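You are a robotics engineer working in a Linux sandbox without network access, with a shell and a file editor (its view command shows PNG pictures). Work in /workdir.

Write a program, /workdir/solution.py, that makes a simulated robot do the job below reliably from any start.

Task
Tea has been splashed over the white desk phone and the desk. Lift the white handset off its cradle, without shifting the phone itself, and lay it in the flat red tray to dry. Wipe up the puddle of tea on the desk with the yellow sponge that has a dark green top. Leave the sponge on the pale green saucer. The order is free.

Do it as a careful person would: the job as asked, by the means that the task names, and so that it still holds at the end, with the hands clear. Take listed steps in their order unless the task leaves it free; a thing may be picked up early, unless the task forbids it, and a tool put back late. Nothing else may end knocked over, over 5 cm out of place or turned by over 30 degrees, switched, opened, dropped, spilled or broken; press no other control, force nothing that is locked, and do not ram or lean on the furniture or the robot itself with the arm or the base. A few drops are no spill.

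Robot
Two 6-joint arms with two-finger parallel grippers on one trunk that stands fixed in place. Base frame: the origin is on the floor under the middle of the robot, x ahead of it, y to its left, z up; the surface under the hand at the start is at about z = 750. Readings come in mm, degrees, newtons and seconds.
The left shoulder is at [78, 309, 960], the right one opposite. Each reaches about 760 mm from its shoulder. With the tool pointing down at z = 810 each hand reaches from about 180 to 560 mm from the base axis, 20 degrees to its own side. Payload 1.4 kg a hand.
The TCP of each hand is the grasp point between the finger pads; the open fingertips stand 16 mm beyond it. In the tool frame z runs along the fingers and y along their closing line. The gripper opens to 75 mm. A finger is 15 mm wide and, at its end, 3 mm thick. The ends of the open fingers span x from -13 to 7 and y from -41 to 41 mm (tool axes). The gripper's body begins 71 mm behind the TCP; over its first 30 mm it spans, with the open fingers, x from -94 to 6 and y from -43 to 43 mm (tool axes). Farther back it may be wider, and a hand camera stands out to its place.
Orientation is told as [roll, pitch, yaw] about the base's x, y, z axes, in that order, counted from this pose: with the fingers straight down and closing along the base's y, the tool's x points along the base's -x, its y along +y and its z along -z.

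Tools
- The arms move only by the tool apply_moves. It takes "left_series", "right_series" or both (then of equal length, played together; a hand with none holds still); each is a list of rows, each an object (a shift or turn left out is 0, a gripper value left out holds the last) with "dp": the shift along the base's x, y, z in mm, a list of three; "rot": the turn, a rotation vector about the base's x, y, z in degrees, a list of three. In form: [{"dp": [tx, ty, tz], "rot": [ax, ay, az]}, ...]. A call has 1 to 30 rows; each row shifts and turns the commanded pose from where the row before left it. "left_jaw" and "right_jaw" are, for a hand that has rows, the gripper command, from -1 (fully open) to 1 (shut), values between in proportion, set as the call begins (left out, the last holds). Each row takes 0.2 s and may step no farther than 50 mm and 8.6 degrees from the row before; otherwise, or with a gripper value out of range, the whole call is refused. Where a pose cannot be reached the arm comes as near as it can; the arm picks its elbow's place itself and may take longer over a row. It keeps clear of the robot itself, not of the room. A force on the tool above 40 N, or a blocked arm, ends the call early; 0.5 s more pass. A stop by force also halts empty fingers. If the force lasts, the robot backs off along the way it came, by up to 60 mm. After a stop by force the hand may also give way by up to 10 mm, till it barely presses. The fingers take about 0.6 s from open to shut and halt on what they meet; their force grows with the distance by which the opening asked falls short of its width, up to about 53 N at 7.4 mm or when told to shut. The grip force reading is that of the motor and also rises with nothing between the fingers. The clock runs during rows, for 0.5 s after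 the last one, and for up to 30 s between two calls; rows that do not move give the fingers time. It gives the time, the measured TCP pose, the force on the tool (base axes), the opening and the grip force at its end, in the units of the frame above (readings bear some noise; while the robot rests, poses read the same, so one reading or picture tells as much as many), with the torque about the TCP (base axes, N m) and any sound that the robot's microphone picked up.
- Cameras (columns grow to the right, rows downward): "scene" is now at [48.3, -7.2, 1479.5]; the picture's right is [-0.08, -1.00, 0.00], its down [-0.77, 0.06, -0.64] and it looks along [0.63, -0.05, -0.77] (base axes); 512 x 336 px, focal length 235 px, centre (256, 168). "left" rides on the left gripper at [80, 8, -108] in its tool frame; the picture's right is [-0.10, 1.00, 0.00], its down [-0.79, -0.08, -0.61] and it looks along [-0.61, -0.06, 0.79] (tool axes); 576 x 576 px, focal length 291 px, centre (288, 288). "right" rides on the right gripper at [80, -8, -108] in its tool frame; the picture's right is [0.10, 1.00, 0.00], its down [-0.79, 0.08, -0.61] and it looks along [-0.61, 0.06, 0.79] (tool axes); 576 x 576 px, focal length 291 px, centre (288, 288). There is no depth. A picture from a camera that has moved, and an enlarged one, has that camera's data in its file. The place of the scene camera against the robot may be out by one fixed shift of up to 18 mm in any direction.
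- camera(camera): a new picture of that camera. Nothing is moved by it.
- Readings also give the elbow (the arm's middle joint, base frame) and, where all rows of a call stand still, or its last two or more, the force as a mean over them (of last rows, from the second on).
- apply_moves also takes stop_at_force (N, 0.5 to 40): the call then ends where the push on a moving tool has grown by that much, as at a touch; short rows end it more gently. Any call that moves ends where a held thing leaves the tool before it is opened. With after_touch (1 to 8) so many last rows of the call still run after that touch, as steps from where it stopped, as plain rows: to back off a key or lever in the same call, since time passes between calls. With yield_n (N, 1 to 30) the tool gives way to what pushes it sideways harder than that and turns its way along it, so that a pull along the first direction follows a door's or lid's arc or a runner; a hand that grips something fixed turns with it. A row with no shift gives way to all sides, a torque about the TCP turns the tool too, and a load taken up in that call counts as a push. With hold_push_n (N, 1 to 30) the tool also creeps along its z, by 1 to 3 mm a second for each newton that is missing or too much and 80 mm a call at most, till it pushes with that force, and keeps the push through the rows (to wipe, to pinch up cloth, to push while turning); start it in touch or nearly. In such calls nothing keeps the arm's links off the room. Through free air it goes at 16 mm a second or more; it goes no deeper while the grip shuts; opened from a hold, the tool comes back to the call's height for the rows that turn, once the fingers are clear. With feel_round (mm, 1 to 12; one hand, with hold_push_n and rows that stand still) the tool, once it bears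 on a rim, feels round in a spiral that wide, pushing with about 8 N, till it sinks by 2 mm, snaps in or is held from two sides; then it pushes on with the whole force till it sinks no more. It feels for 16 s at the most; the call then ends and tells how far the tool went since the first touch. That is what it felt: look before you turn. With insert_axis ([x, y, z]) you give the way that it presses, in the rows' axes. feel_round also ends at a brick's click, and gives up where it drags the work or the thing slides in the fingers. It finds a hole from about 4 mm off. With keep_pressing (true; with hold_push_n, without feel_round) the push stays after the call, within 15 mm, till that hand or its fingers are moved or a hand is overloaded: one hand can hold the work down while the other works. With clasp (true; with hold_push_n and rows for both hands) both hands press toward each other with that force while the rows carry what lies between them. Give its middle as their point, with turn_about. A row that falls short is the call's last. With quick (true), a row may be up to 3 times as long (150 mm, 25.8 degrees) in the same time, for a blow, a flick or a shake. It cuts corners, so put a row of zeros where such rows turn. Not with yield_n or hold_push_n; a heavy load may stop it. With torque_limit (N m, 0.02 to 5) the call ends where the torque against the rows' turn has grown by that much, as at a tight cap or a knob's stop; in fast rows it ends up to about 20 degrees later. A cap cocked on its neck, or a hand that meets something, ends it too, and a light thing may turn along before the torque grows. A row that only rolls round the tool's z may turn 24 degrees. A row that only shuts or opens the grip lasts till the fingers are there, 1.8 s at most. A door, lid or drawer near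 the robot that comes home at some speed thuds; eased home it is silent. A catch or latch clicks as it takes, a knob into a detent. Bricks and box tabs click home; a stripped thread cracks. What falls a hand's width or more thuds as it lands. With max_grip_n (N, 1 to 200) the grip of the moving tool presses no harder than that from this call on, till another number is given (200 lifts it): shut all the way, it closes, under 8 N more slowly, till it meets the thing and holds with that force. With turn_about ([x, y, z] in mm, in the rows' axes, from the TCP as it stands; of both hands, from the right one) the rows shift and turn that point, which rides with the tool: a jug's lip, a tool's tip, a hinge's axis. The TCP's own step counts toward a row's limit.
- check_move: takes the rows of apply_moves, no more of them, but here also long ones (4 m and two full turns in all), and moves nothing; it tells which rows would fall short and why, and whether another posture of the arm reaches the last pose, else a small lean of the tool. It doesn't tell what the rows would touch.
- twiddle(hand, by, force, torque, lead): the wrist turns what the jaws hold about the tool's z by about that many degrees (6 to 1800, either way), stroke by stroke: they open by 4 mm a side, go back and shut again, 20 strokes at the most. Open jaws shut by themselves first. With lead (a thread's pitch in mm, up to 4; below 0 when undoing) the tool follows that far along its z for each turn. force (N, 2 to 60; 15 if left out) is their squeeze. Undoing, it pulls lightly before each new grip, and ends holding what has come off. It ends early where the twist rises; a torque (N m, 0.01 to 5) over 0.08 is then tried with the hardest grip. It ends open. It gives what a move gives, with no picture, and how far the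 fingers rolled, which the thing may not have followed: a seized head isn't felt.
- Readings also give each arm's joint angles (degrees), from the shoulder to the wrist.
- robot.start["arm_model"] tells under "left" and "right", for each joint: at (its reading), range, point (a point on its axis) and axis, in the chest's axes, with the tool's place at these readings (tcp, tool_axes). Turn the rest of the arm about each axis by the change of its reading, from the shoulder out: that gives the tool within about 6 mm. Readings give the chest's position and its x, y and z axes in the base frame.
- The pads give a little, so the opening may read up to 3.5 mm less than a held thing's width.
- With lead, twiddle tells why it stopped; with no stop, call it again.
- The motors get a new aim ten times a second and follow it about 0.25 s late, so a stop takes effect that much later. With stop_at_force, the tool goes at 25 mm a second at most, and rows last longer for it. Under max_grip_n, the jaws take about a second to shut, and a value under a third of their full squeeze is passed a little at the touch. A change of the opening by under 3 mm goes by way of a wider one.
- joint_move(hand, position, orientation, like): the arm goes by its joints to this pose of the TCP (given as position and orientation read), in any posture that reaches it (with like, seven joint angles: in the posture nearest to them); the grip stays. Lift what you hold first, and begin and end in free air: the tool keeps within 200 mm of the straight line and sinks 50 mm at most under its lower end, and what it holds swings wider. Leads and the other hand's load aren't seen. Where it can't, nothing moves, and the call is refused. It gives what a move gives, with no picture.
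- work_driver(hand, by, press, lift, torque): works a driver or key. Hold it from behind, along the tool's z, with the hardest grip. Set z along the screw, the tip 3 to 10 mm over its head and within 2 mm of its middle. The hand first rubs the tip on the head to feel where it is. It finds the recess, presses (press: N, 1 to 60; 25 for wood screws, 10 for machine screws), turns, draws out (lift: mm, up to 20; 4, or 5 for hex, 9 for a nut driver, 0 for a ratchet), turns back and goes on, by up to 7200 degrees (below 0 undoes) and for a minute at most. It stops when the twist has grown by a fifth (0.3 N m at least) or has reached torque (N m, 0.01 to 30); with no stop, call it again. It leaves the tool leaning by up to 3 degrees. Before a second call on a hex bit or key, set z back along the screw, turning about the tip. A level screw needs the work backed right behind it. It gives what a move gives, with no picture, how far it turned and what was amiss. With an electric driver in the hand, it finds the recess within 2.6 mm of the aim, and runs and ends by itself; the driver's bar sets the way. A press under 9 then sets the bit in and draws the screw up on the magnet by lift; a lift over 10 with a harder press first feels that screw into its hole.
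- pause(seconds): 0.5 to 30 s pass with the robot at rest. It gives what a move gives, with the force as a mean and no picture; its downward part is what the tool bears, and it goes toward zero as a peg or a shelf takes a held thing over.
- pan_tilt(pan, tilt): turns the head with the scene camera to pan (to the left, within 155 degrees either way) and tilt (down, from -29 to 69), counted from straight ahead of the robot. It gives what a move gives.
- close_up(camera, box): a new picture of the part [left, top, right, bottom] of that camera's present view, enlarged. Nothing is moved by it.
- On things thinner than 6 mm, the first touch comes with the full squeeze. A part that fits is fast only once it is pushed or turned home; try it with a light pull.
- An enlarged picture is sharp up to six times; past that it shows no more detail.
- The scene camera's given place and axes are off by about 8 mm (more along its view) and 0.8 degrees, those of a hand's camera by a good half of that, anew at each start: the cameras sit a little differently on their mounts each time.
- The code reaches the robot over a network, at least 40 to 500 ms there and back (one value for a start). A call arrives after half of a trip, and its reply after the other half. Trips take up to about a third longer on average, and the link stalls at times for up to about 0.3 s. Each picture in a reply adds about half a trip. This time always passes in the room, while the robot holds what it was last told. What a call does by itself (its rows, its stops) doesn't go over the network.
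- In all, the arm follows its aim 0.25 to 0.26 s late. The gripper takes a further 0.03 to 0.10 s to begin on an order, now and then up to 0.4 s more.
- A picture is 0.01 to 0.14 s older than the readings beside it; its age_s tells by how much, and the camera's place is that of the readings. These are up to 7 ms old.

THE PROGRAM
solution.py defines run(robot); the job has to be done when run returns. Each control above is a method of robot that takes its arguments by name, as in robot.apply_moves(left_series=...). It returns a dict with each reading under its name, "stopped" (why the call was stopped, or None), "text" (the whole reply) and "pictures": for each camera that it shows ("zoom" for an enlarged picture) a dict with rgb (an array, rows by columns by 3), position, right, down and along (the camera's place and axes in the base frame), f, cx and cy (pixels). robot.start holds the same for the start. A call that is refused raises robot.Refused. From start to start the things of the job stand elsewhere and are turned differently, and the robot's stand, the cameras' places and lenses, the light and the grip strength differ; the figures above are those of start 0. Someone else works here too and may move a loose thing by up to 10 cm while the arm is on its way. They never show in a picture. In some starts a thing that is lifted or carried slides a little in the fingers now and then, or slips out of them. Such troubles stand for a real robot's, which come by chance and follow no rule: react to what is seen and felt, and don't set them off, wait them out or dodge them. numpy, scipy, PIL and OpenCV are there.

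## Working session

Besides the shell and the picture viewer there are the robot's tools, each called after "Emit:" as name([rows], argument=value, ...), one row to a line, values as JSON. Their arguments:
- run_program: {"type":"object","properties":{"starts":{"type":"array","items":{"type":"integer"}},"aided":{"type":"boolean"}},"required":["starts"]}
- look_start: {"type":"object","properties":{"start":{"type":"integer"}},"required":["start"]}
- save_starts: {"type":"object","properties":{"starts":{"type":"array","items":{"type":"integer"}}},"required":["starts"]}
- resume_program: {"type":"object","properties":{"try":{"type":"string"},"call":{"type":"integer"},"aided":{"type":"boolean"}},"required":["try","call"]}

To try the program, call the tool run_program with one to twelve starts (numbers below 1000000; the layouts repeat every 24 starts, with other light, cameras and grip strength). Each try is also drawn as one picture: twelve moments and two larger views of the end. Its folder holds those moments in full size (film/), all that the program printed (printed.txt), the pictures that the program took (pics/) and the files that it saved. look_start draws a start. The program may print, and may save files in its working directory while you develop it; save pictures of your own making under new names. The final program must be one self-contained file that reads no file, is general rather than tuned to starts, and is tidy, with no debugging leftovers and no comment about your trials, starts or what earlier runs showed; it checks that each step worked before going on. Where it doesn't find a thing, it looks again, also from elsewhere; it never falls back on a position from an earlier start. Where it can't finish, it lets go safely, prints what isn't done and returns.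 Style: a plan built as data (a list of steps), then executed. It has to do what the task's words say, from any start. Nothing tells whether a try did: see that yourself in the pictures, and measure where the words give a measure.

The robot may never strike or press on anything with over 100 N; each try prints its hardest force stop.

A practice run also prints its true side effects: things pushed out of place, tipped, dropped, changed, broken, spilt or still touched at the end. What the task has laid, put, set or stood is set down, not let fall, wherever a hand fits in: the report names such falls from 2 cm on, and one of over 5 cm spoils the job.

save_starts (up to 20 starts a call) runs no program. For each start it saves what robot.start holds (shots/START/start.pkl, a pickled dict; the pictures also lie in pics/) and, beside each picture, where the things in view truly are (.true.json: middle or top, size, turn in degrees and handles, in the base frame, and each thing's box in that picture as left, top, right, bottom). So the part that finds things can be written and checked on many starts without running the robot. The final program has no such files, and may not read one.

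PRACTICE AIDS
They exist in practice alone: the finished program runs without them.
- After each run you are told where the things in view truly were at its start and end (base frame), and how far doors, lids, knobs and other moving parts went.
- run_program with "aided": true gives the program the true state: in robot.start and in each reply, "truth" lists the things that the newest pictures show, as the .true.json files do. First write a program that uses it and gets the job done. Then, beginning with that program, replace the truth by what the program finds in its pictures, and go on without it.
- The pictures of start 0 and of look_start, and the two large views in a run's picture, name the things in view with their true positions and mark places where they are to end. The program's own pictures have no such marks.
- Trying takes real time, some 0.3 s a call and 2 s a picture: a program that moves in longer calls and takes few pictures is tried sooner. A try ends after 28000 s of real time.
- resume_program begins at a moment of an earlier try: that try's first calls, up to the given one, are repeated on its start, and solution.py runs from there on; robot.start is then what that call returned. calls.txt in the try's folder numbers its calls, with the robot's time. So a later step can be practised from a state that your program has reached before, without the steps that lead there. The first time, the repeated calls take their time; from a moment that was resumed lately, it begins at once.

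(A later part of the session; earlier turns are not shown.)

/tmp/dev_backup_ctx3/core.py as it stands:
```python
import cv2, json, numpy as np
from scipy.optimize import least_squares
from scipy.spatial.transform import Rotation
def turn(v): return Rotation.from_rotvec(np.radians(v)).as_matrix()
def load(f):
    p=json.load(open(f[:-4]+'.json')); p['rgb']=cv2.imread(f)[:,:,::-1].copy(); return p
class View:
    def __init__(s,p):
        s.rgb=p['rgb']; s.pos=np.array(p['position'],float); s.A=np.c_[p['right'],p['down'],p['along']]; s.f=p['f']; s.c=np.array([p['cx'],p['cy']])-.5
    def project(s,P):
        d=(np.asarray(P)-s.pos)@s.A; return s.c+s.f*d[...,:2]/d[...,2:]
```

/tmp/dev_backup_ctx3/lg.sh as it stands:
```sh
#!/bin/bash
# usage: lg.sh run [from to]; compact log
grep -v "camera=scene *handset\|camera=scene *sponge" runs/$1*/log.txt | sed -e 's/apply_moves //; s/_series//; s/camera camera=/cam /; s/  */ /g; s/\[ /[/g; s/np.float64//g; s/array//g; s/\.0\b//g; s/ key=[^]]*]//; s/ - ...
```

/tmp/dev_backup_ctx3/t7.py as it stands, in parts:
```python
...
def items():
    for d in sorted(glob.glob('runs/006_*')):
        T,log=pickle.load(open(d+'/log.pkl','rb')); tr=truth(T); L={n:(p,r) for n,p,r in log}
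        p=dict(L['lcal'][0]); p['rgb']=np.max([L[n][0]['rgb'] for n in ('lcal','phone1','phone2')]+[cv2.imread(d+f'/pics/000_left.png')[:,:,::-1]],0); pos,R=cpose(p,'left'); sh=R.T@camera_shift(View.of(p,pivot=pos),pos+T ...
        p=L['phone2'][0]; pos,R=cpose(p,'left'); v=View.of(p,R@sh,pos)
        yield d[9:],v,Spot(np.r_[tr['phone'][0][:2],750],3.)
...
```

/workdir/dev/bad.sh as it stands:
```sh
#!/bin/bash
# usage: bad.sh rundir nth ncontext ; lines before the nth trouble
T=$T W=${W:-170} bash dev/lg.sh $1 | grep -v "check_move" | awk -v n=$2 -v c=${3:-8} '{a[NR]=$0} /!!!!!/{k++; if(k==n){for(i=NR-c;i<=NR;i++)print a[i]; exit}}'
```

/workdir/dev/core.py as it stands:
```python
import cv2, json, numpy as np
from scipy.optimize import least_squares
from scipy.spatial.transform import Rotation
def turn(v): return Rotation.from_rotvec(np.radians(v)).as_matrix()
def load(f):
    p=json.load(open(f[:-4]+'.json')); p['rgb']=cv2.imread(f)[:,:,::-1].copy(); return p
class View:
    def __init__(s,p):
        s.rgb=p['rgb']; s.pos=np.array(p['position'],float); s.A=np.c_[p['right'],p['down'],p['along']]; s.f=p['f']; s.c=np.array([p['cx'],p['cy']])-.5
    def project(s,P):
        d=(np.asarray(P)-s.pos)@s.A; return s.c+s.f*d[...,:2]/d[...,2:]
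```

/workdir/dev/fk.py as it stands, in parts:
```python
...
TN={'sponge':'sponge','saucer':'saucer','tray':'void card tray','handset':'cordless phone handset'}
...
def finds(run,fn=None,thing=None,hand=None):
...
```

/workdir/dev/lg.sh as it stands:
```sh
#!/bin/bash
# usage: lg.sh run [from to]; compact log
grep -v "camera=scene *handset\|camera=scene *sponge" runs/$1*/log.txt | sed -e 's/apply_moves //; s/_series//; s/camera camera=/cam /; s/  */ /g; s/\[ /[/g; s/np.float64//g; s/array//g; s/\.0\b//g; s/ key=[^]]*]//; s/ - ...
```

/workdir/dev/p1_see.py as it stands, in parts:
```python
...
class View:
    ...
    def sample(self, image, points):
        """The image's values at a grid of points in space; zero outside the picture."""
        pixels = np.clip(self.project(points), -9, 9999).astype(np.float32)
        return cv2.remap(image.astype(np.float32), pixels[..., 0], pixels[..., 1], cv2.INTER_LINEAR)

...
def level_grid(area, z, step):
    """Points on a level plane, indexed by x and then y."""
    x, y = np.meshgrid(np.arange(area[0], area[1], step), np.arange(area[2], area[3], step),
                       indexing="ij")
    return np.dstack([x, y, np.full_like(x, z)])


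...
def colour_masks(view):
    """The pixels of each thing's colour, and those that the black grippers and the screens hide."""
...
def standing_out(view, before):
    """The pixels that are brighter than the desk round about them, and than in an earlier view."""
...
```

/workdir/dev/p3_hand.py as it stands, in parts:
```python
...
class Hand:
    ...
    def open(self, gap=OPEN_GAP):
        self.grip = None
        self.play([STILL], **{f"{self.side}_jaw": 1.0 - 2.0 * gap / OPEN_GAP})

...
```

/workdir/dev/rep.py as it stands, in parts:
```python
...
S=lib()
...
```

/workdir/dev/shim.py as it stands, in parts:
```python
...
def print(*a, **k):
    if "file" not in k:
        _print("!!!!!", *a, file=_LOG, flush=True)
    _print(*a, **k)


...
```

Emit:
run_program(starts=[0,1,2,4], aided=true)

```text
start 0: the program ran to its end; ended at 215 s after 155 calls; force stops 0; side effects: sponge was laid on the spill, not wiped over it; picture: runs/018_start0/film.png
truly, at the start (base frame, mm): cordless phone handset middle [569.0, 225.0, 811.0], turned -87.0 degrees; void card tray bed top [600.0, -120.0, 754.0], turned -90.0 degrees; sponge middle [474.0, -108.0, 766.0]; saucer middle [477.0, -310.0, 756.0], turned 61.0 degrees; white printer scanner lid middle [570.0, 558.0, 921.0], turned to -0.0 degrees (shut 0.0, open 80.0); white printer middle [568.0, 578.0, 841.0], turned -178.0 degrees; void card tray middle [600.0, -120.0, 756.0], turned -90.0 degrees; desk phone hash key middle [518.0, 105.0, 784.0], slid to -0.0 (shut 0.0, open 2.0); desk phone nine key middle [537.0, 106.0, 788.0], slid to -0.0 (shut 0.0, open 2.0); desk phone zero key middle [517.0, 126.0, 783.0], slid to -0.0 (shut 0.0, open 2.0); desk phone six key middle [556.0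, 107.0, 792.0], slid to -0.0 (shut 0.0, open 2.0); desk phone eight key middle [536.0, 127.0, 788.0], slid to -0.0 (shut 0.0, open 2.0); desk phone star key middle [516.0, 147.0, 783.0], slid to -0.0 (shut 0.0, open 2.0); desk phone three key middle [575.0, 109.0, 797.0], slid to -0.0 (shut 0.0, open 2.0); desk phone five key middle [555.0, 128.0, 792.0], slid to -0.0 (shut 0.0, open 2.0); desk phone seven key middle [535.0, 148.0, 787.0], slid to -0.0 (shut 0.0, open 2.0)
truly, at the end (base frame, mm): cordless phone handset middle [534.0, 224.0, 814.0], turned -89.0 degrees; void card tray bed top [600.0, -120.0, 754.0], turned -90.0 degrees; sponge middle [474.0, -108.0, 766.0]; saucer middle [477.0, -310.0, 756.0], turned 61.0 degrees; white printer scanner lid middle [570.0, 558.0, 921.0], turned to -0.0 degrees (shut 0.0, open 80.0); white printer middle [568.0, 578.0, 841.0], turned -178.0 degrees; gift box cord handle middle [422.0, -755.0, 891.0], turned to 138.0 degrees (shut -25.0, open 138.0)
truly, parts that move: white printer scanner lid turns from 0 (shut) to 80 (open) degrees: -0 at the start, -0 to -0 on the way, -0 at the end; desk phone hash key slides from 0 (shut) to 2 (open) mm: -0 at the start, -0 to -0 on the way, -0 at the end; desk phone nine key slides from 0 (shut) to 2 (open) mm: -0 at the start, -0 to -0 on the way, -0 at the end; desk phone zero key slides from 0 (shut) to 2 (open) mm: -0 at the start, -0 to -0 on the way, -0 at the end; desk phone six key slides from 0 (shut) to 2 (open) mm: -0 at the start, -0 to -0 on the way, -0 at the end; desk phone eight key slides from 0 (shut) to 2 (open) mm: -0 at the start, -0 to -0 on the way, -0 at the end; desk phone star key slides from 0 (shut) to 2 (open) mm: -0 at the start, -0 to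 -0 on the way, -0 at the end; desk phone three key slides from 0 (shut) to 2 (open) mm: -0 at the start, -0 to -0 on the way, -0 at the end
Trouble: the left hand does not hold the handset
Trouble: the left hand does not hold the handset
Trouble: the left hand does not hold the handset
Trouble: the left hand does not hold the handset
Trouble: the left hand does not hold the handset
Trouble: the left hand does not hold the handset
undone ['lift the handset off its cradle', 'lay the handset in the tray']

start 1: the program ran to its end; ended at 230 s after 183 calls; force stops 0; side effects: sponge was laid on the spill, not wiped over it; picture: runs/018_start1/film.png
truly, at the start (base frame, mm): cordless phone handset middle [569.0, 175.0, 811.0], turned -87.0 degrees; void card tray bed top [600.0, -170.0, 754.0], turned -90.0 degrees; sponge middle [466.0, -146.0, 766.0]; saucer middle [409.0, -453.0, 756.0], turned -31.0 degrees; white printer scanner lid middle [570.0, 508.0, 921.0], turned to -0.0 degrees (shut 0.0, open 80.0); white printer middle [568.0, 528.0, 841.0], turned -178.0 degrees; void card tray middle [600.0, -170.0, 756.0], turned -90.0 degrees; desk phone hash key middle [518.0, 55.0, 784.0], slid to -0.0 (shut 0.0, open 2.0); white printer cord middle [689.0, 308.0, 762.0]; desk phone nine key middle [537.0, 56.0, 788.0], slid to -0.0 (shut 0.0, open 2.0); desk phone zero key middle [517.0, 76.0, 783.0], slid to -0.0 (shut 0.0, open 2.0); desk phone six key middle [556.0, 57.0, 792.0], slid to -0.0 (shut 0.0, open 2.0); desk phone eight key middle [536.0, 77.0, 788.0], slid to -0.0 (shut 0.0, open 2.0); desk phone three key middle [575.0, 59.0, 797.0], slid to -0.0 (shut 0.0, open 2.0); desk phone star key middle [516.0, 97.0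, 783.0], slid to -0.0 (shut 0.0, open 2.0); desk phone five key middle [555.0, 78.0, 792.0], slid to -0.0 (shut 0.0, open 2.0)
truly, at the end (base frame, mm): cordless phone handset middle [457.0, 202.0, 791.0], turned -97.0 degrees; void card tray bed top [600.0, -170.0, 754.0], turned -90.0 degrees; sponge middle [466.0, -146.0, 766.0]; saucer middle [409.0, -453.0, 756.0], turned -31.0 degrees; white printer scanner lid middle [570.0, 508.0, 921.0], turned to -0.0 degrees (shut 0.0, open 80.0); white printer middle [568.0, 528.0, 841.0], turned -178.0 degrees; gift box cord handle middle [422.0, -805.0, 891.0], turned to 138.0 degrees (shut -25.0, open 138.0)
truly, parts that move: white printer scanner lid turns from 0 (shut) to 80 (open) degrees: -0 at the start, -0 to -0 on the way, -0 at the end; desk phone hash key slides from 0 (shut) to 2 (open) mm: -0 at the start, -0 to -0 on the way, -0 at the end; desk phone nine key slides from 0 (shut) to 2 (open) mm: -0 at the start, -0 to -0 on the way, -0 at the end; desk phone zero key slides from 0 (shut) to 2 (open) mm: -0 at the start, -0 to -0 on the way, -0 at the end; desk phone six key slides from 0 (shut) to 2 (open) mm: -0 at the start, -0 to -0 on the way, -0 at the end; desk phone eight key slides from 0 (shut) to 2 (open) mm: -0 at the start, -0 to -0 on the way, -0 at the end; desk phone three key slides from 0 (shut) to 2 (open) mm: -0 at the start, -0 to -0 on the way, -0 at the end; desk phone star key slides from 0 (shut) to 2 (open) mm: -0 at the start, -0 to -0 on the way, -0 at the end
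Trouble: the left hand does not hold the handset
Trouble: the left hand fell short of its aim
Trouble: the left hand fell short of its aim
Trouble: the left hand fell short of its aim
Trouble: the left hand fell short of its aim
Trouble: the left hand fell short of its aim
undone ['lift the handset off its cradle', 'lay the handset in the tray']

start 2: the program ran to its end; ended at 228 s after 163 calls; force stops 0; side effects: sponge was laid on the spill, not wiped over it; cordless phone handset was let fall 4 cm into its place; picture: runs/018_start2/film.png
truly, at the start (base frame, mm): cordless phone handset middle [569.0, 275.0, 811.0], turned -87.0 degrees; void card tray bed top [600.0, -70.0, 754.0], turned -90.0 degrees; sponge middle [388.0, -154.0, 766.0]; saucer middle [393.0, -300.0, 756.0], turned 56.0 degrees; white printer scanner lid middle [570.0, 608.0, 921.0], turned to -0.0 degrees (shut 0.0, open 80.0); white printer middle [568.0, 628.0, 841.0], turned -178.0 degrees; void card tray middle [600.0, -70.0, 756.0], turned -90.0 degrees; desk phone star key middle [516.0, 197.0, 783.0], slid to -0.0 (shut 0.0, open 2.0); desk phone seven key middle [535.0, 198.0, 787.0], slid to -0.0 (shut 0.0, open 2.0); desk phone hash key middle [518.0, 155.0, 784.0], slid to -0.0 (shut 0.0, open 2.0); desk phone four key middle [553.0, 199.0, 791.0], slid to -0.0 (shut 0.0, open 2.0); white printer cord middle [689.0, 408.0, 762.0]; desk phone zero key middle [517.0, 176.0, 783.0], slid to -0.0 (shut 0.0, open 2.0); desk phone nine key middle [537.0, 156.0, 788.0], slid to -0.0 (shut 0.0, open 2.0); desk phone one key middle [572.0, 201.0, 796.0], slid to -0.0 (shut 0.0, open 2.0); desk phone eight key middle [536.0, 177.0, 788.0], slid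 to -0.0 (shut 0.0, open 2.0)
truly, at the end (base frame, mm): cordless phone handset middle [473.0, 268.0, 788.0], turned -88.0 degrees; void card tray bed top [600.0, -70.0, 754.0], turned -90.0 degrees; sponge middle [388.0, -154.0, 766.0]; saucer middle [393.0, -300.0, 756.0], turned 56.0 degrees; white printer scanner lid middle [570.0, 608.0, 921.0], turned to -0.0 degrees (shut 0.0, open 80.0); gift box middle [485.0, -706.0, 838.0], turned -91.0 degrees; white printer middle [568.0, 628.0, 841.0], turned -178.0 degrees; desk phone star key middle [516.0, 197.0, 783.0], slid to -0.0 (shut 0.0, open 2.0); desk phone seven key middle [535.0, 198.0, 787.0], slid to -0.0 (shut 0.0, open 2.0); desk phone zero key middle [517.0, 176.0, 783.0], slid to -0.0 (shut 0.0, open 2.0); desk phone four key middle [553.0, 199.0, 791.0], slid to -0.0 (shut 0.0, open 2.0); desk phone eight key middle [536.0, 177.0, 788.0], slid to -0.0 (shut 0.0, open 2.0)
truly, parts that move: white printer scanner lid turns from 0 (shut) to 80 (open) degrees: -0 at the start, -0 to -0 on the way, -0 at the end; desk phone star key slides from 0 (shut) to 2 (open) mm: -0 at the start, -0 to -0 on the way, -0 at the end; desk phone seven key slides from 0 (shut) to 2 (open) mm: -0 at the start, -0 to -0 on the way, -0 at the end; desk phone hash key slides from 0 (shut) to 2 (open) mm: -0 at the start, -0 to -0 on the way, -0 at the end; desk phone four key slides from 0 (shut) to 2 (open) mm: -0 at the start, -0 to -0 on the way, -0 at the end; desk phone zero key slides from 0 (shut) to 2 (open) mm: -0 at the start, -0 to -0 on the way, -0 at the end; desk phone nine key slides from 0 (shut) to 2 (open) mm: -0 at the start, -0 to -0 on the way, -0 at the end; desk phone one key slides from 0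 (shut) to 2 (open) mm: -0 at the start, -0 to -0 on the way, -0 at the end
Trouble: the left hand does not hold the handset
Trouble: the left hand does not hold the handset
Trouble: the left hand does not hold the handset
Trouble: the left hand does not hold the handset
Trouble: the left hand does not hold the handset
Trouble: the left hand does not hold the handset
undone ['lift the handset off its cradle', 'lay the handset in the tray']

start 4: the program ran to its end; ended at 306 s after 195 calls; force stops 0; side effects: sponge was laid on the spill, not wiped over it; cordless phone handset was let fall 3 cm into its place; picture: runs/018_start4/film.png
truly, at the start (base frame, mm): cordless phone handset middle [569.0, 225.0, 811.0], turned -87.0 degrees; void card tray bed top [600.0, -120.0, 754.0], turned -90.0 degrees; sponge middle [299.0, -159.0, 766.0]; saucer middle [361.0, -312.0, 756.0], turned -47.0 degrees; white printer scanner lid middle [570.0, 558.0, 921.0], turned to -0.0 degrees (shut 0.0, open 80.0); void card tray middle [600.0, -120.0, 756.0], turned -90.0 degrees; white printer middle [568.0, 578.0, 841.0], turned -178.0 degrees; desk phone star key middle [516.0, 147.0, 783.0], slid to -0.0 (shut 0.0, open 2.0); sales monitor signal lead middle [809.0, -247.0, 810.0]; desk phone seven key middle [535.0, 148.0, 787.0], slid to -0.0 (shut 0.0, open 2.0); desk phone zero key middle [517.0, 126.0, 783.0], slid to -0.0 (shut 0.0, open 2.0); desk phone four key middle [553.0, 149.0, 791.0], slid to -0.0 (shut 0.0, open 2.0); desk phone hash key middle [518.0, 105.0, 784.0], slid to -0.0 (shut 0.0, open 2.0)
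truly, at the end (base frame, mm): cordless phone handset middle [462.0, 207.0, 787.0], turned -81.0 degrees; void card tray bed top [600.0, -120.0, 754.0], turned -90.0 degrees; sponge middle [299.0, -159.0, 766.0]; saucer middle [361.0, -312.0, 756.0], turned -47.0 degrees; white printer scanner lid middle [570.0, 558.0, 921.0], turned to -0.0 degrees (shut 0.0, open 80.0); gift box cord handle middle [422.0, -755.0, 891.0], turned to 138.0 degrees (shut -25.0, open 138.0); white printer middle [568.0, 578.0, 841.0], turned -178.0 degrees
truly, parts that move: white printer scanner lid turns from 0 (shut) to 80 (open) degrees: -0 at the start, -0 to -0 on the way, -0 at the end; desk phone star key slides from 0 (shut) to 2 (open) mm: -0 at the start, -0 to -0 on the way, -0 at the end; desk phone seven key slides from 0 (shut) to 2 (open) mm: -0 at the start, -0 to -0 on the way, -0 at the end; desk phone zero key slides from 0 (shut) to 2 (open) mm: -0 at the start, -0 to -0 on the way, -0 at the end; desk phone four key slides from 0 (shut) to 2 (open) mm: -0 at the start, -0 to -0 on the way, -0 at the end; desk phone hash key slides from 0 (shut) to 2 (open) mm: -0 at the start, -0 to -0 on the way, -0 at the end; desk phone nine key slides from 0 (shut) to 2 (open) mm: -0 at the start, -0 to -0 on the way, -0 at the end; desk phone eight key slides from 0 (shut) to 2 (open) mm: -0 at the start, -0 to -0 on the way, -0 at the end
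Trouble: the left hand does not hold the handset
Trouble: the left hand does not hold the handset
Trouble: the left hand does not hold the handset
Trouble: the left hand does not hold the handset
Trouble: the left hand does not hold the handset
Trouble: the left hand does not hold the handset
undone ['lift the handset off its cradle', 'lay the handset in the tray']
```

```bash
cd /workdir && for k in 0 1 2 4; do echo start $k; grep -o "handset=\[[^]]*\] y[-0-9]* t[0-9]*" runs/018_start$k/log.txt | uniq | head -6; grep -m1 -A16 "left_jaw=-0.6" runs/018_start$k/log.txt | grep "find_thing handset\|find_phone\|left_jaw=-0.6" | cut -c1-150;  done; cat > dev/t18.py <<'EOF'
from fk import *
import core
rows=[]
for run in sys.argv[1:]:
    L=open(f'runs/{run}/log.txt').read()
    n=int(re.search(r'(\d+) apply_moves.*left_jaw=-0.6',L)[1])
    d=next(d for d in finds(run,'find_thing','handset',False) if d['n']>n)
    v=d['a'][0]; t=np.array(d['truth'][TN['handset']]['centre'],float)
    g=S.level_grid((t[0]-150,t[0]+150,t[1]-170,t[1]+130),785,1.0)
    im=np.dstack([v.sample(v.rgb[...,k],g) for k in (2,1,0)])[::-1,::-1]
    w=S.colour_masks(v)['white']; so=S.standing_out(v,d['k']['before'])
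    m=np.dstack([v.sample(w&~so,g)*200,v.sample(w&so,g)*255,0*g[...,0]])[::-1,::-1]
    h=cv2.resize(cv2.imread(pic(run,n+2))[:400,88:488],(300,300))
    rows.append(np.vstack([im,m,h]))
cv2.imwrite('dev/a.png',np.hstack(rows).astype(np.uint8))
EOF
python3 dev/t18.py 018_start0 018_start1 018_start2 018_start4
```

```text
start 0
29 apply_moves left_series=2r [-39.   -1.2  -3. ] left_jaw=-0.6 -> t47.2 [508.3 221.7 863.3] [ 1.5 23.   0.6] F[3.1, 0.3, -0.1] gap60.2 f0.1
      find_phone  (array([541.2, 145. , 750. ]), np.float64(4.6))
      find_thing handset None
start 1
33 apply_moves left_series=2r [-39.   -0.1  -3. ] left_jaw=-0.6 -> t56.9 [488.9 173.8 865.8] [-0.3 22.3  0.4] F[5.9, -1.5, -0.4] gap59.7 f0.0
      find_phone  (array([552.7,  80.3, 750. ]), np.float64(3.1))
      find_thing handset (array([478.7, 220.1, 750. ]), np.float64(-2.9))
start 2
29 apply_moves left_series=2r [-39.   -0.7  -3. ] left_jaw=-0.6 -> t47.7 [467.2 271.3 856.4] [-0.1 20.6  0.4] F[7.2, 0.1, -0.9] gap60.1 f0.1
      find_phone  (array([543.6, 195.2, 750. ]), np.float64(3.7))
      find_thing handset (array([482.1, 297.5, 750. ]), np.float64(4.6))
start 4
37 apply_moves left_series=2r [-38.9  -2.7  -3. ] left_jaw=-0.6 -> t62.9 [430.6 212.7 855.9] [ 3.8 18.4  0.7] F[6.5, -0.9, -0.4] gap59.9 f0.3
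      find_phone  (array([536.8, 122.5, 750. ]), np.float64(4.1))
      find_thing handset (array([469.8, 207.3, 750. ]), np.float64(9.9))
```

View /workdir/dev/a.png

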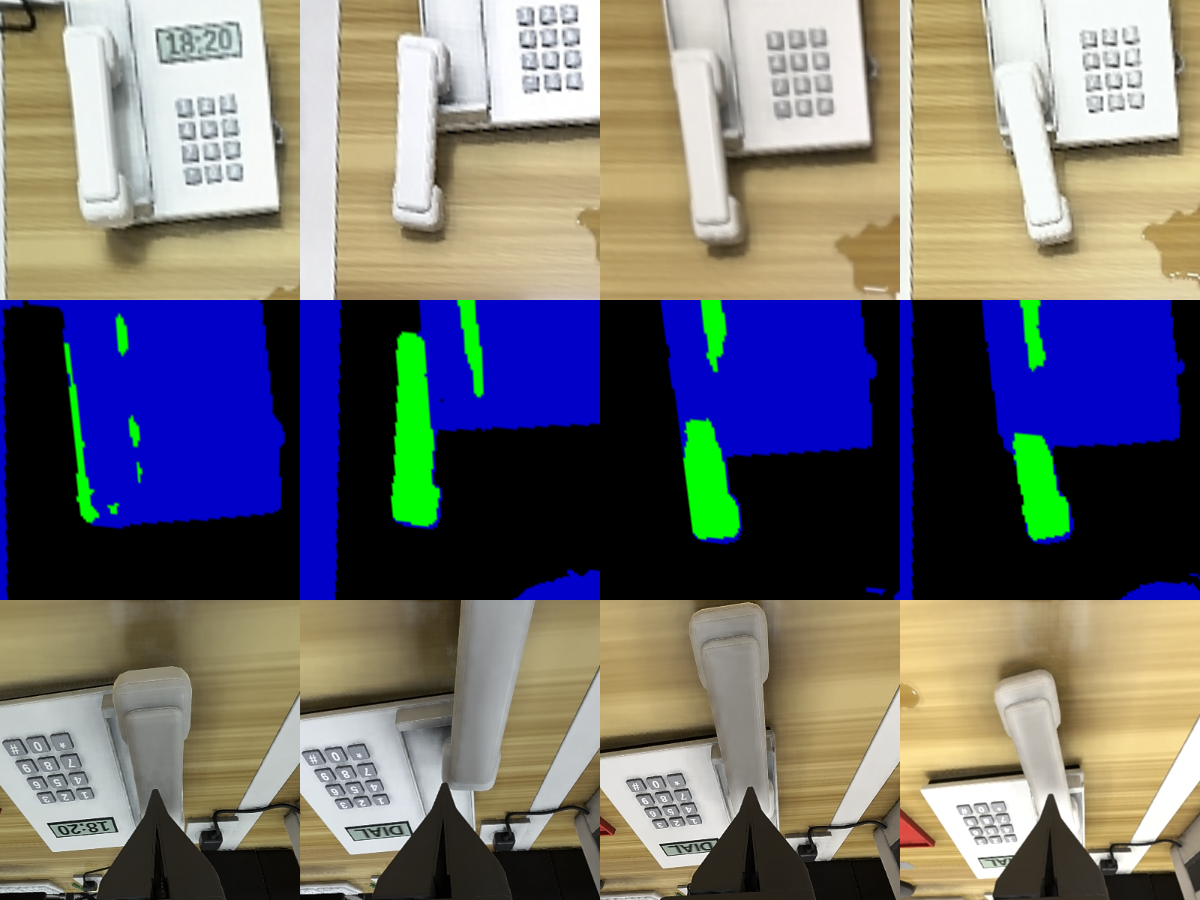

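```bash
cd /workdir && cat > dev/t19.py <<'EOF'
from fk import *
for run in sys.argv[1:]:
    last=None
    for d in finds(run):
        t=d['truth'].get(TN['handset'])
        if t!=last: print(run,d['n'],{k:v for k,v in t.items() if k not in('box','name','size','handles')})
        last=t
EOF
python3 dev/t19.py 018_start0 018_start1 018_start2 018_start4 | cut -c1-220 | awk '{k=$1 $4 $5 $6; if(k!=p)print; p=k}'; W=150 bash dev/lg.sh 018_start0 | grep -A1 "max_grip\|Trouble" | head -30
```

```text
018_start0 5 {'centre': [569.0, 225.0, 811.0], 'yaw': -87.0, 'tilt': 13, 'foot_top_z': [775.0, 847.0]}
018_start0 38 {'centre': [537.0, 227.0, 817.0], 'yaw': -88.0, 'tilt': 9, 'foot_top_z': [786.0, 849.0]}
018_start0 59 {'centre': [535.0, 224.0, 814.0], 'yaw': -90.0, 'tilt': 6, 'foot_top_z': [787.0, 840.0]}
018_start0 80 {'centre': [534.0, 225.0, 814.0], 'yaw': -89.0, 'tilt': 6, 'foot_top_z': [787.0, 840.0]}
018_start0 155 {'centre': [534.0, 224.0, 814.0], 'yaw': -89.0, 'tilt': 6, 'foot_top_z': [787.0, 840.0]}
018_start1 5 {'centre': [569.0, 175.0, 811.0], 'yaw': -87.0, 'tilt': 13, 'foot_top_z': [775.0, 847.0]}
018_start1 42 {'centre': [457.0, 202.0, 791.0], 'yaw': -97.0, 'tilt': 17, 'foot_top_z': [750.0, 831.0]}
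018_start2 5 {'centre': [569.0, 275.0, 811.0], 'yaw': -87.0, 'tilt': 13, 'foot_top_z': [775.0, 847.0]}
018_start2 38 {'centre': [473.0, 268.0, 788.0], 'yaw': -88.0, 'tilt': 14, 'foot_top_z': [750.0, 827.0]}
018_start4 5 {'centre': [569.0, 225.0, 811.0], 'yaw': -87.0, 'tilt': 13, 'foot_top_z': [775.0, 847.0]}
018_start4 46 {'centre': [462.0, 207.0, 787.0], 'yaw': -81.0, 'tilt': 13, 'foot_top_z': [750.0, 824.0]}
25 left=3r [0 0 0] max_grip_n=30 left_jaw=1 [569.4 221.4 827.7] [1.7 28.5 0.2] gap36.1 f26
26 left=4r [0 0 31] [567.7 221.5 839.4] [1.7 27.1 0.4] gap36.1 f25.5
--
!!!!! Trouble: the left hand does not hold the handset
33 left=1r [0 0 0] left_jaw=-1 [507.8 220.7 863.5] [1.7 23.2 0.4] gap74.8 f0.2
--
53 left=3r [0 0 0] max_grip_n=30 left_jaw=1 [565.7 222.1 821.8] [2.1 27.5 0.3] gap45.5 f26.2
!!!!! Trouble: the left hand does not hold the handset
54 left=1r [0 0 0] left_jaw=-1 [565.7 221.9 821.8] [2.1 27.5 0.3] gap74.5 f0.1
--
74 left=3r [0 0 0] max_grip_n=30 left_jaw=1 [566.5 222.7 827.7] [1.8 27.9 0.2] gap45.9 f26.2
!!!!! Trouble: the left hand does not hold the handset
75 left=1r [0 0 0] left_jaw=-1 [566.5 222.6 827.7] [1.8 27.9 0.2] gap74.9 f0.1
--
99 left=3r [0 0 0] max_grip_n=30 left_jaw=1 [566.7 221.8 832.4] [2 27.7 -0.2] gap45.6 f26.6
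!!!!! Trouble: the left hand does not hold the handset
100 left=1r [0 0 0] left_jaw=-1 [566.7 221.8 832.4] [2 27.7 -0.2] gap74.5 f0
--
126 left=3r [0 0 0] max_grip_n=30 left_jaw=1 [566.7 221.9 837.6] [1.9 27.8 0.2] gap45.7 f26.3
!!!!! Trouble: the left hand does not hold the handset
127 left=1r [0 0 0] left_jaw=-1 [566.7 222 837.5] [1.9 27.8 0.2] gap74.8 f0.1
--
149 left=3r [0 0 0] max_grip_n=30 left_jaw=1 [568.1 222 844.7] [2.1 28 -0.1] gap45.2 f31.1
!!!!! Trouble: the left hand does not hold the handset
150 left=1r [0 0 0] left_jaw=-1 [568.1 222.2 844.6] [2.1 28 -0.1] gap75.3 f0.1
```

```bash
cd /workdir && for r in 015_start12 015_start16 015_start2 015_start5 015_start9 017_start10 018_start0 018_start1 018_start2 018_start4; do echo "== $r"; T=1 W=140 bash dev/lg.sh $r | grep -m1 -B2 -A1 "max_grip_n=30 left_jaw" | cut -c1-130; done
```

```text
== 015_start12
 find_phone (([502.5, 175.4, 755.4]), (7))
89 left=5r [-1.8 -1.8 -34.7] [515.2 268.4 834.3] [6.9 28 -0.5] F[0.9, 1, 2.6] gap75.2 f0.1
90 left=3r [0 0 0] max_grip_n=30 left_jaw=1 [514.2 269 831.7] [6.9 27.7 -0.4] F[-2.5, 1.6, 1] gap36.1 f28.1
91 left=4r [0 0 31] [507.3 270 846.5] [6.9 25.6 0 ] F[-1, 0.1, -4.2] gap36.2 f27.9
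== 015_start16
 find_phone (([547.1, 174.1, 752.3]), (4.7))
89 left=5r [-2.1 -1.1 -33.2] [564.7 268.1 838.4] [4.7 29 -0.3] F[-2, -0.1, 2.3] gap75 f0.1
90 left=3r [0 0 0] max_grip_n=30 left_jaw=1 [563.9 268.3 834.5] [4.8 28.9 0.1] F[-2.8, 0.7, 1.6] gap36 f26.4
91 left=4r [0 0 31] [561.5 268.4 847.2] [4.9 27.4 0.4] F[0.6, 1.3, -4.6] gap36.2 f31.6
== 015_start2
 find_phone (([546.1, 181.5, 746 ]), (0.8))
85 left=6r [1.5 0.6 -37.1] [569 272.8 826.6] [0.8 28 0.2] F[1.1, 1, 2] gap75.1 f0.1
86 left=3r [0 0 0] max_grip_n=30 left_jaw=1 [569.1 272.8 824 ] [0.8 28 0 ] F[-5.2, -0.2, -0.1] gap35.8 f27.1
87 left=4r [0 0 31] [567 273.2 836.7] [0.8 26.8 0.1] F[-2.9, 0.7, -3.3] gap35.8 f26.6
== 015_start5
 find_phone (([499.8, 72 , 749.6]), (8.7))
117 left=6r [-4.8 -4.6 -37.6] [508.9 166.8 827.7] [8.4 27.9 -0.2] F[1.2, 0.5, 1.4] gap74.8 f0
118 left=3r [0 0 0] max_grip_n=30 left_jaw=1 [507.6 167.4 824.5] [8.5 27.5 0.2] F[-3.4, 2.2, 2.1] gap36.8 f28.5
119 left=4r [0 0 31] [501.6 169.2 838.7] [8.6 25.5 1.2] F[0.3, 0.9, -2.6] gap36.8 f28.9
== 015_start9
 find_phone (([553.6, 120.1, 755.9]), (12))
84 left=6r [-0 -1.5 -36.7] [558.5 213.8 834.8] [12.3 28.1 -0.1] F[-0.2, 0.4, 1.5] gap75.1 f0
85 left=3r [0 0 0] max_grip_n=30 left_jaw=1 [557.7 214.2 831.4] [12.2 27.8 0.1] F[0.4, 0.6, 0.8] gap37.6 f27.2
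86 left=4r [0 0 31] [555 215 844.3] [12.3 26.4 0.5] F[0.1, 0.9, -4.5] gap36.5 f27.1
== 017_start10
 find_phone (([548.2, 133.9, 740.1]), (3.4))
74 left=6r [-2.8 -0.1 -37.9] [566.3 226.4 821.4] [3.4 28.1 0 ] F[-1.6, 0.9, 1.6] gap75.2 f0.2
75 left=3r [0 0 0] max_grip_n=30 left_jaw=1 [565.4 227 817.5] [3.3 28 -0.1] F[-2.1, 0.7, 1.4] gap35.9 f28.9
76 left=4r [0 0 31] [563.2 227.8 831.4] [3.3 26.7 0.2] F[0.9, 0.1, -3.1] gap35.9 f28.6
== 018_start0
 find_phone (([547.3, 129.9, 747.1]), (1.8))
24 left=6r [1.3 1.3 -36.6] [569.2 221.5 829.4] [1.9 28.5 0.1] F[3.7, -1.8, 1] gap75 f0
25 left=3r [0 0 0] max_grip_n=30 left_jaw=1 [569.4 221.4 827.7] [1.7 28.5 0.2] F[-3.5, 0.7, 0.6] gap36.1 f26
26 left=4r [0 0 31] [567.7 221.5 839.4] [1.7 27.1 0.4] F[0.1, -0.1, -4.4] gap36.1 f25.5
== 018_start1
 find_phone (([543.3, 80.4, 748.4]), (0.1))
28 left=6r [-0 1.6 -36.8] [567.6 172.1 835.3] [0.2 28.8 -0.3] F[-5.7, -0.2, 1.6] gap75.2 f0
29 left=3r [0 0 0] max_grip_n=30 left_jaw=1 [566.1 172 831.5] [-0.3 28.3 0.1] F[0.6, -1.4, 1.8] gap35.7 f26.4
30 left=4r [0 0 31] [564.3 172.1 845.2] [-0.3 26.8 0.4] F[-2.6, 0.4, -3.3] gap35.7 f26.6
== 018_start2
 find_phone (([545.4, 181.5, 746.2]), (1))
24 left=6r [-1.1 -1.4 -38.3] [567.7 274.2 825.7] [0.8 27.8 0.2] F[4.1, 1.5, 1.5] gap75.1 f0
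25 left=3r [0 0 0] max_grip_n=30 left_jaw=1 [566.7 273.2 823 ] [0.6 27.7 0 ] F[-1.5, 0.3, 0.7] gap36 f26.3
26 left=4r [0 0 31] [564.4 273.5 835.3] [0.6 26.5 0.1] F[1.6, 1.1, -4.4] gap36 f26.6
== 018_start4
 find_phone (([550.1, 128.4, 744.3]), (4))
32 left=6r [0.9 -0.6 -37.6] [569.3 221.4 827.9] [4 28.5 -0.1] F[-2.2, -0.1, 1.2] gap74.9 f0
33 left=3r [0 0 0] max_grip_n=30 left_jaw=1 [568.1 221.4 824.9] [3.8 28.4 0.1] F[-2.5, 1.1, 1.9] gap35.8 f26.7
34 left=4r [0 0 31] [565.9 221.9 837.6] [3.9 27.2 0.4] F[0.5, 0.4, -4.4] gap35.7 f26.8
```

```bash
cd /workdir && bash dev/bad.sh 018_start1 2 22
```

```text
36 left=4r [0 0 0] [487.3 172.6 865.9] [-0.4 22.2 0.3] gap0 f38.7
!!!!! Trouble: the left hand does not hold the handset
37 left=1r [0 0 0] left_jaw=-1 [487.2 172.5 866.1] [-0.4 22.1 0.4] gap74.7 f0
38 left=6r [0 0 60] [487.1 174 922.3] [-0.4 22 0.4] gap74.7 f0.1
39 right=1r [0 0 0] right_jaw=-1 [230.6 -421.3 1009.7] [-20.2 0.1 -0.3] gap75 f0
40 left=14r [-257.3 247.4 84.3] [232.5 418.5 1013.1] [20.5 0.6 0 ] gap74.7 f0.1
42 close_up camera=scene box=[96, 103, 439, 278]
 find_phone (([552.7, 80.3, 750 ]), (3.1))
 find_thing sponge (([469.4, -146.7, 750 ]), (88.7))
 find_thing saucer (([405.5, -455.1, 750 ]), (3.2))
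 find_thing tray (([602.1, -170.9, 750 ]), (89.3))
 find_thing handset (([478.7, 220.1, 750 ]), (-2.9))
51 left=8r [70 -246.5 -50 ] [299.4 172.5 963.5] [3.2 10.4 -0.2] gap74.7 f0.1
53 left=5r [135.3 53.1 -67.7] [433.1 227.1 898.9] [-3.1 25.4 -0.3] gap74.7 f0.2
54 left=4r [0 0 -22] [437.5 226.2 879.8] [-3.1 26.2 -0.4] gap74.7 f0
55 cam left
 find_thing handset (([458.3, 308.3, 747.9]), (-4.6))
57 left=3r [-22.2 91 10.1] [418.2 316.5 884.7] [-4.4 24.4 0.4] gap74.7 f0
58 left=4r [0 0 -22] [418.1 317.8 877 ] [-4 25.1 1.2] gap74.5 f0
59 cam left
 find_thing handset (([540.7, 323 , 747.2]), (-2.3))
61 left=3r [79.2 12.4 12.2] [469.2 310.6 872.9] [-1.8 18.6 -3.9] gap74.2 f0.1
!!!!! Trouble: the left hand fell short of its aim
```

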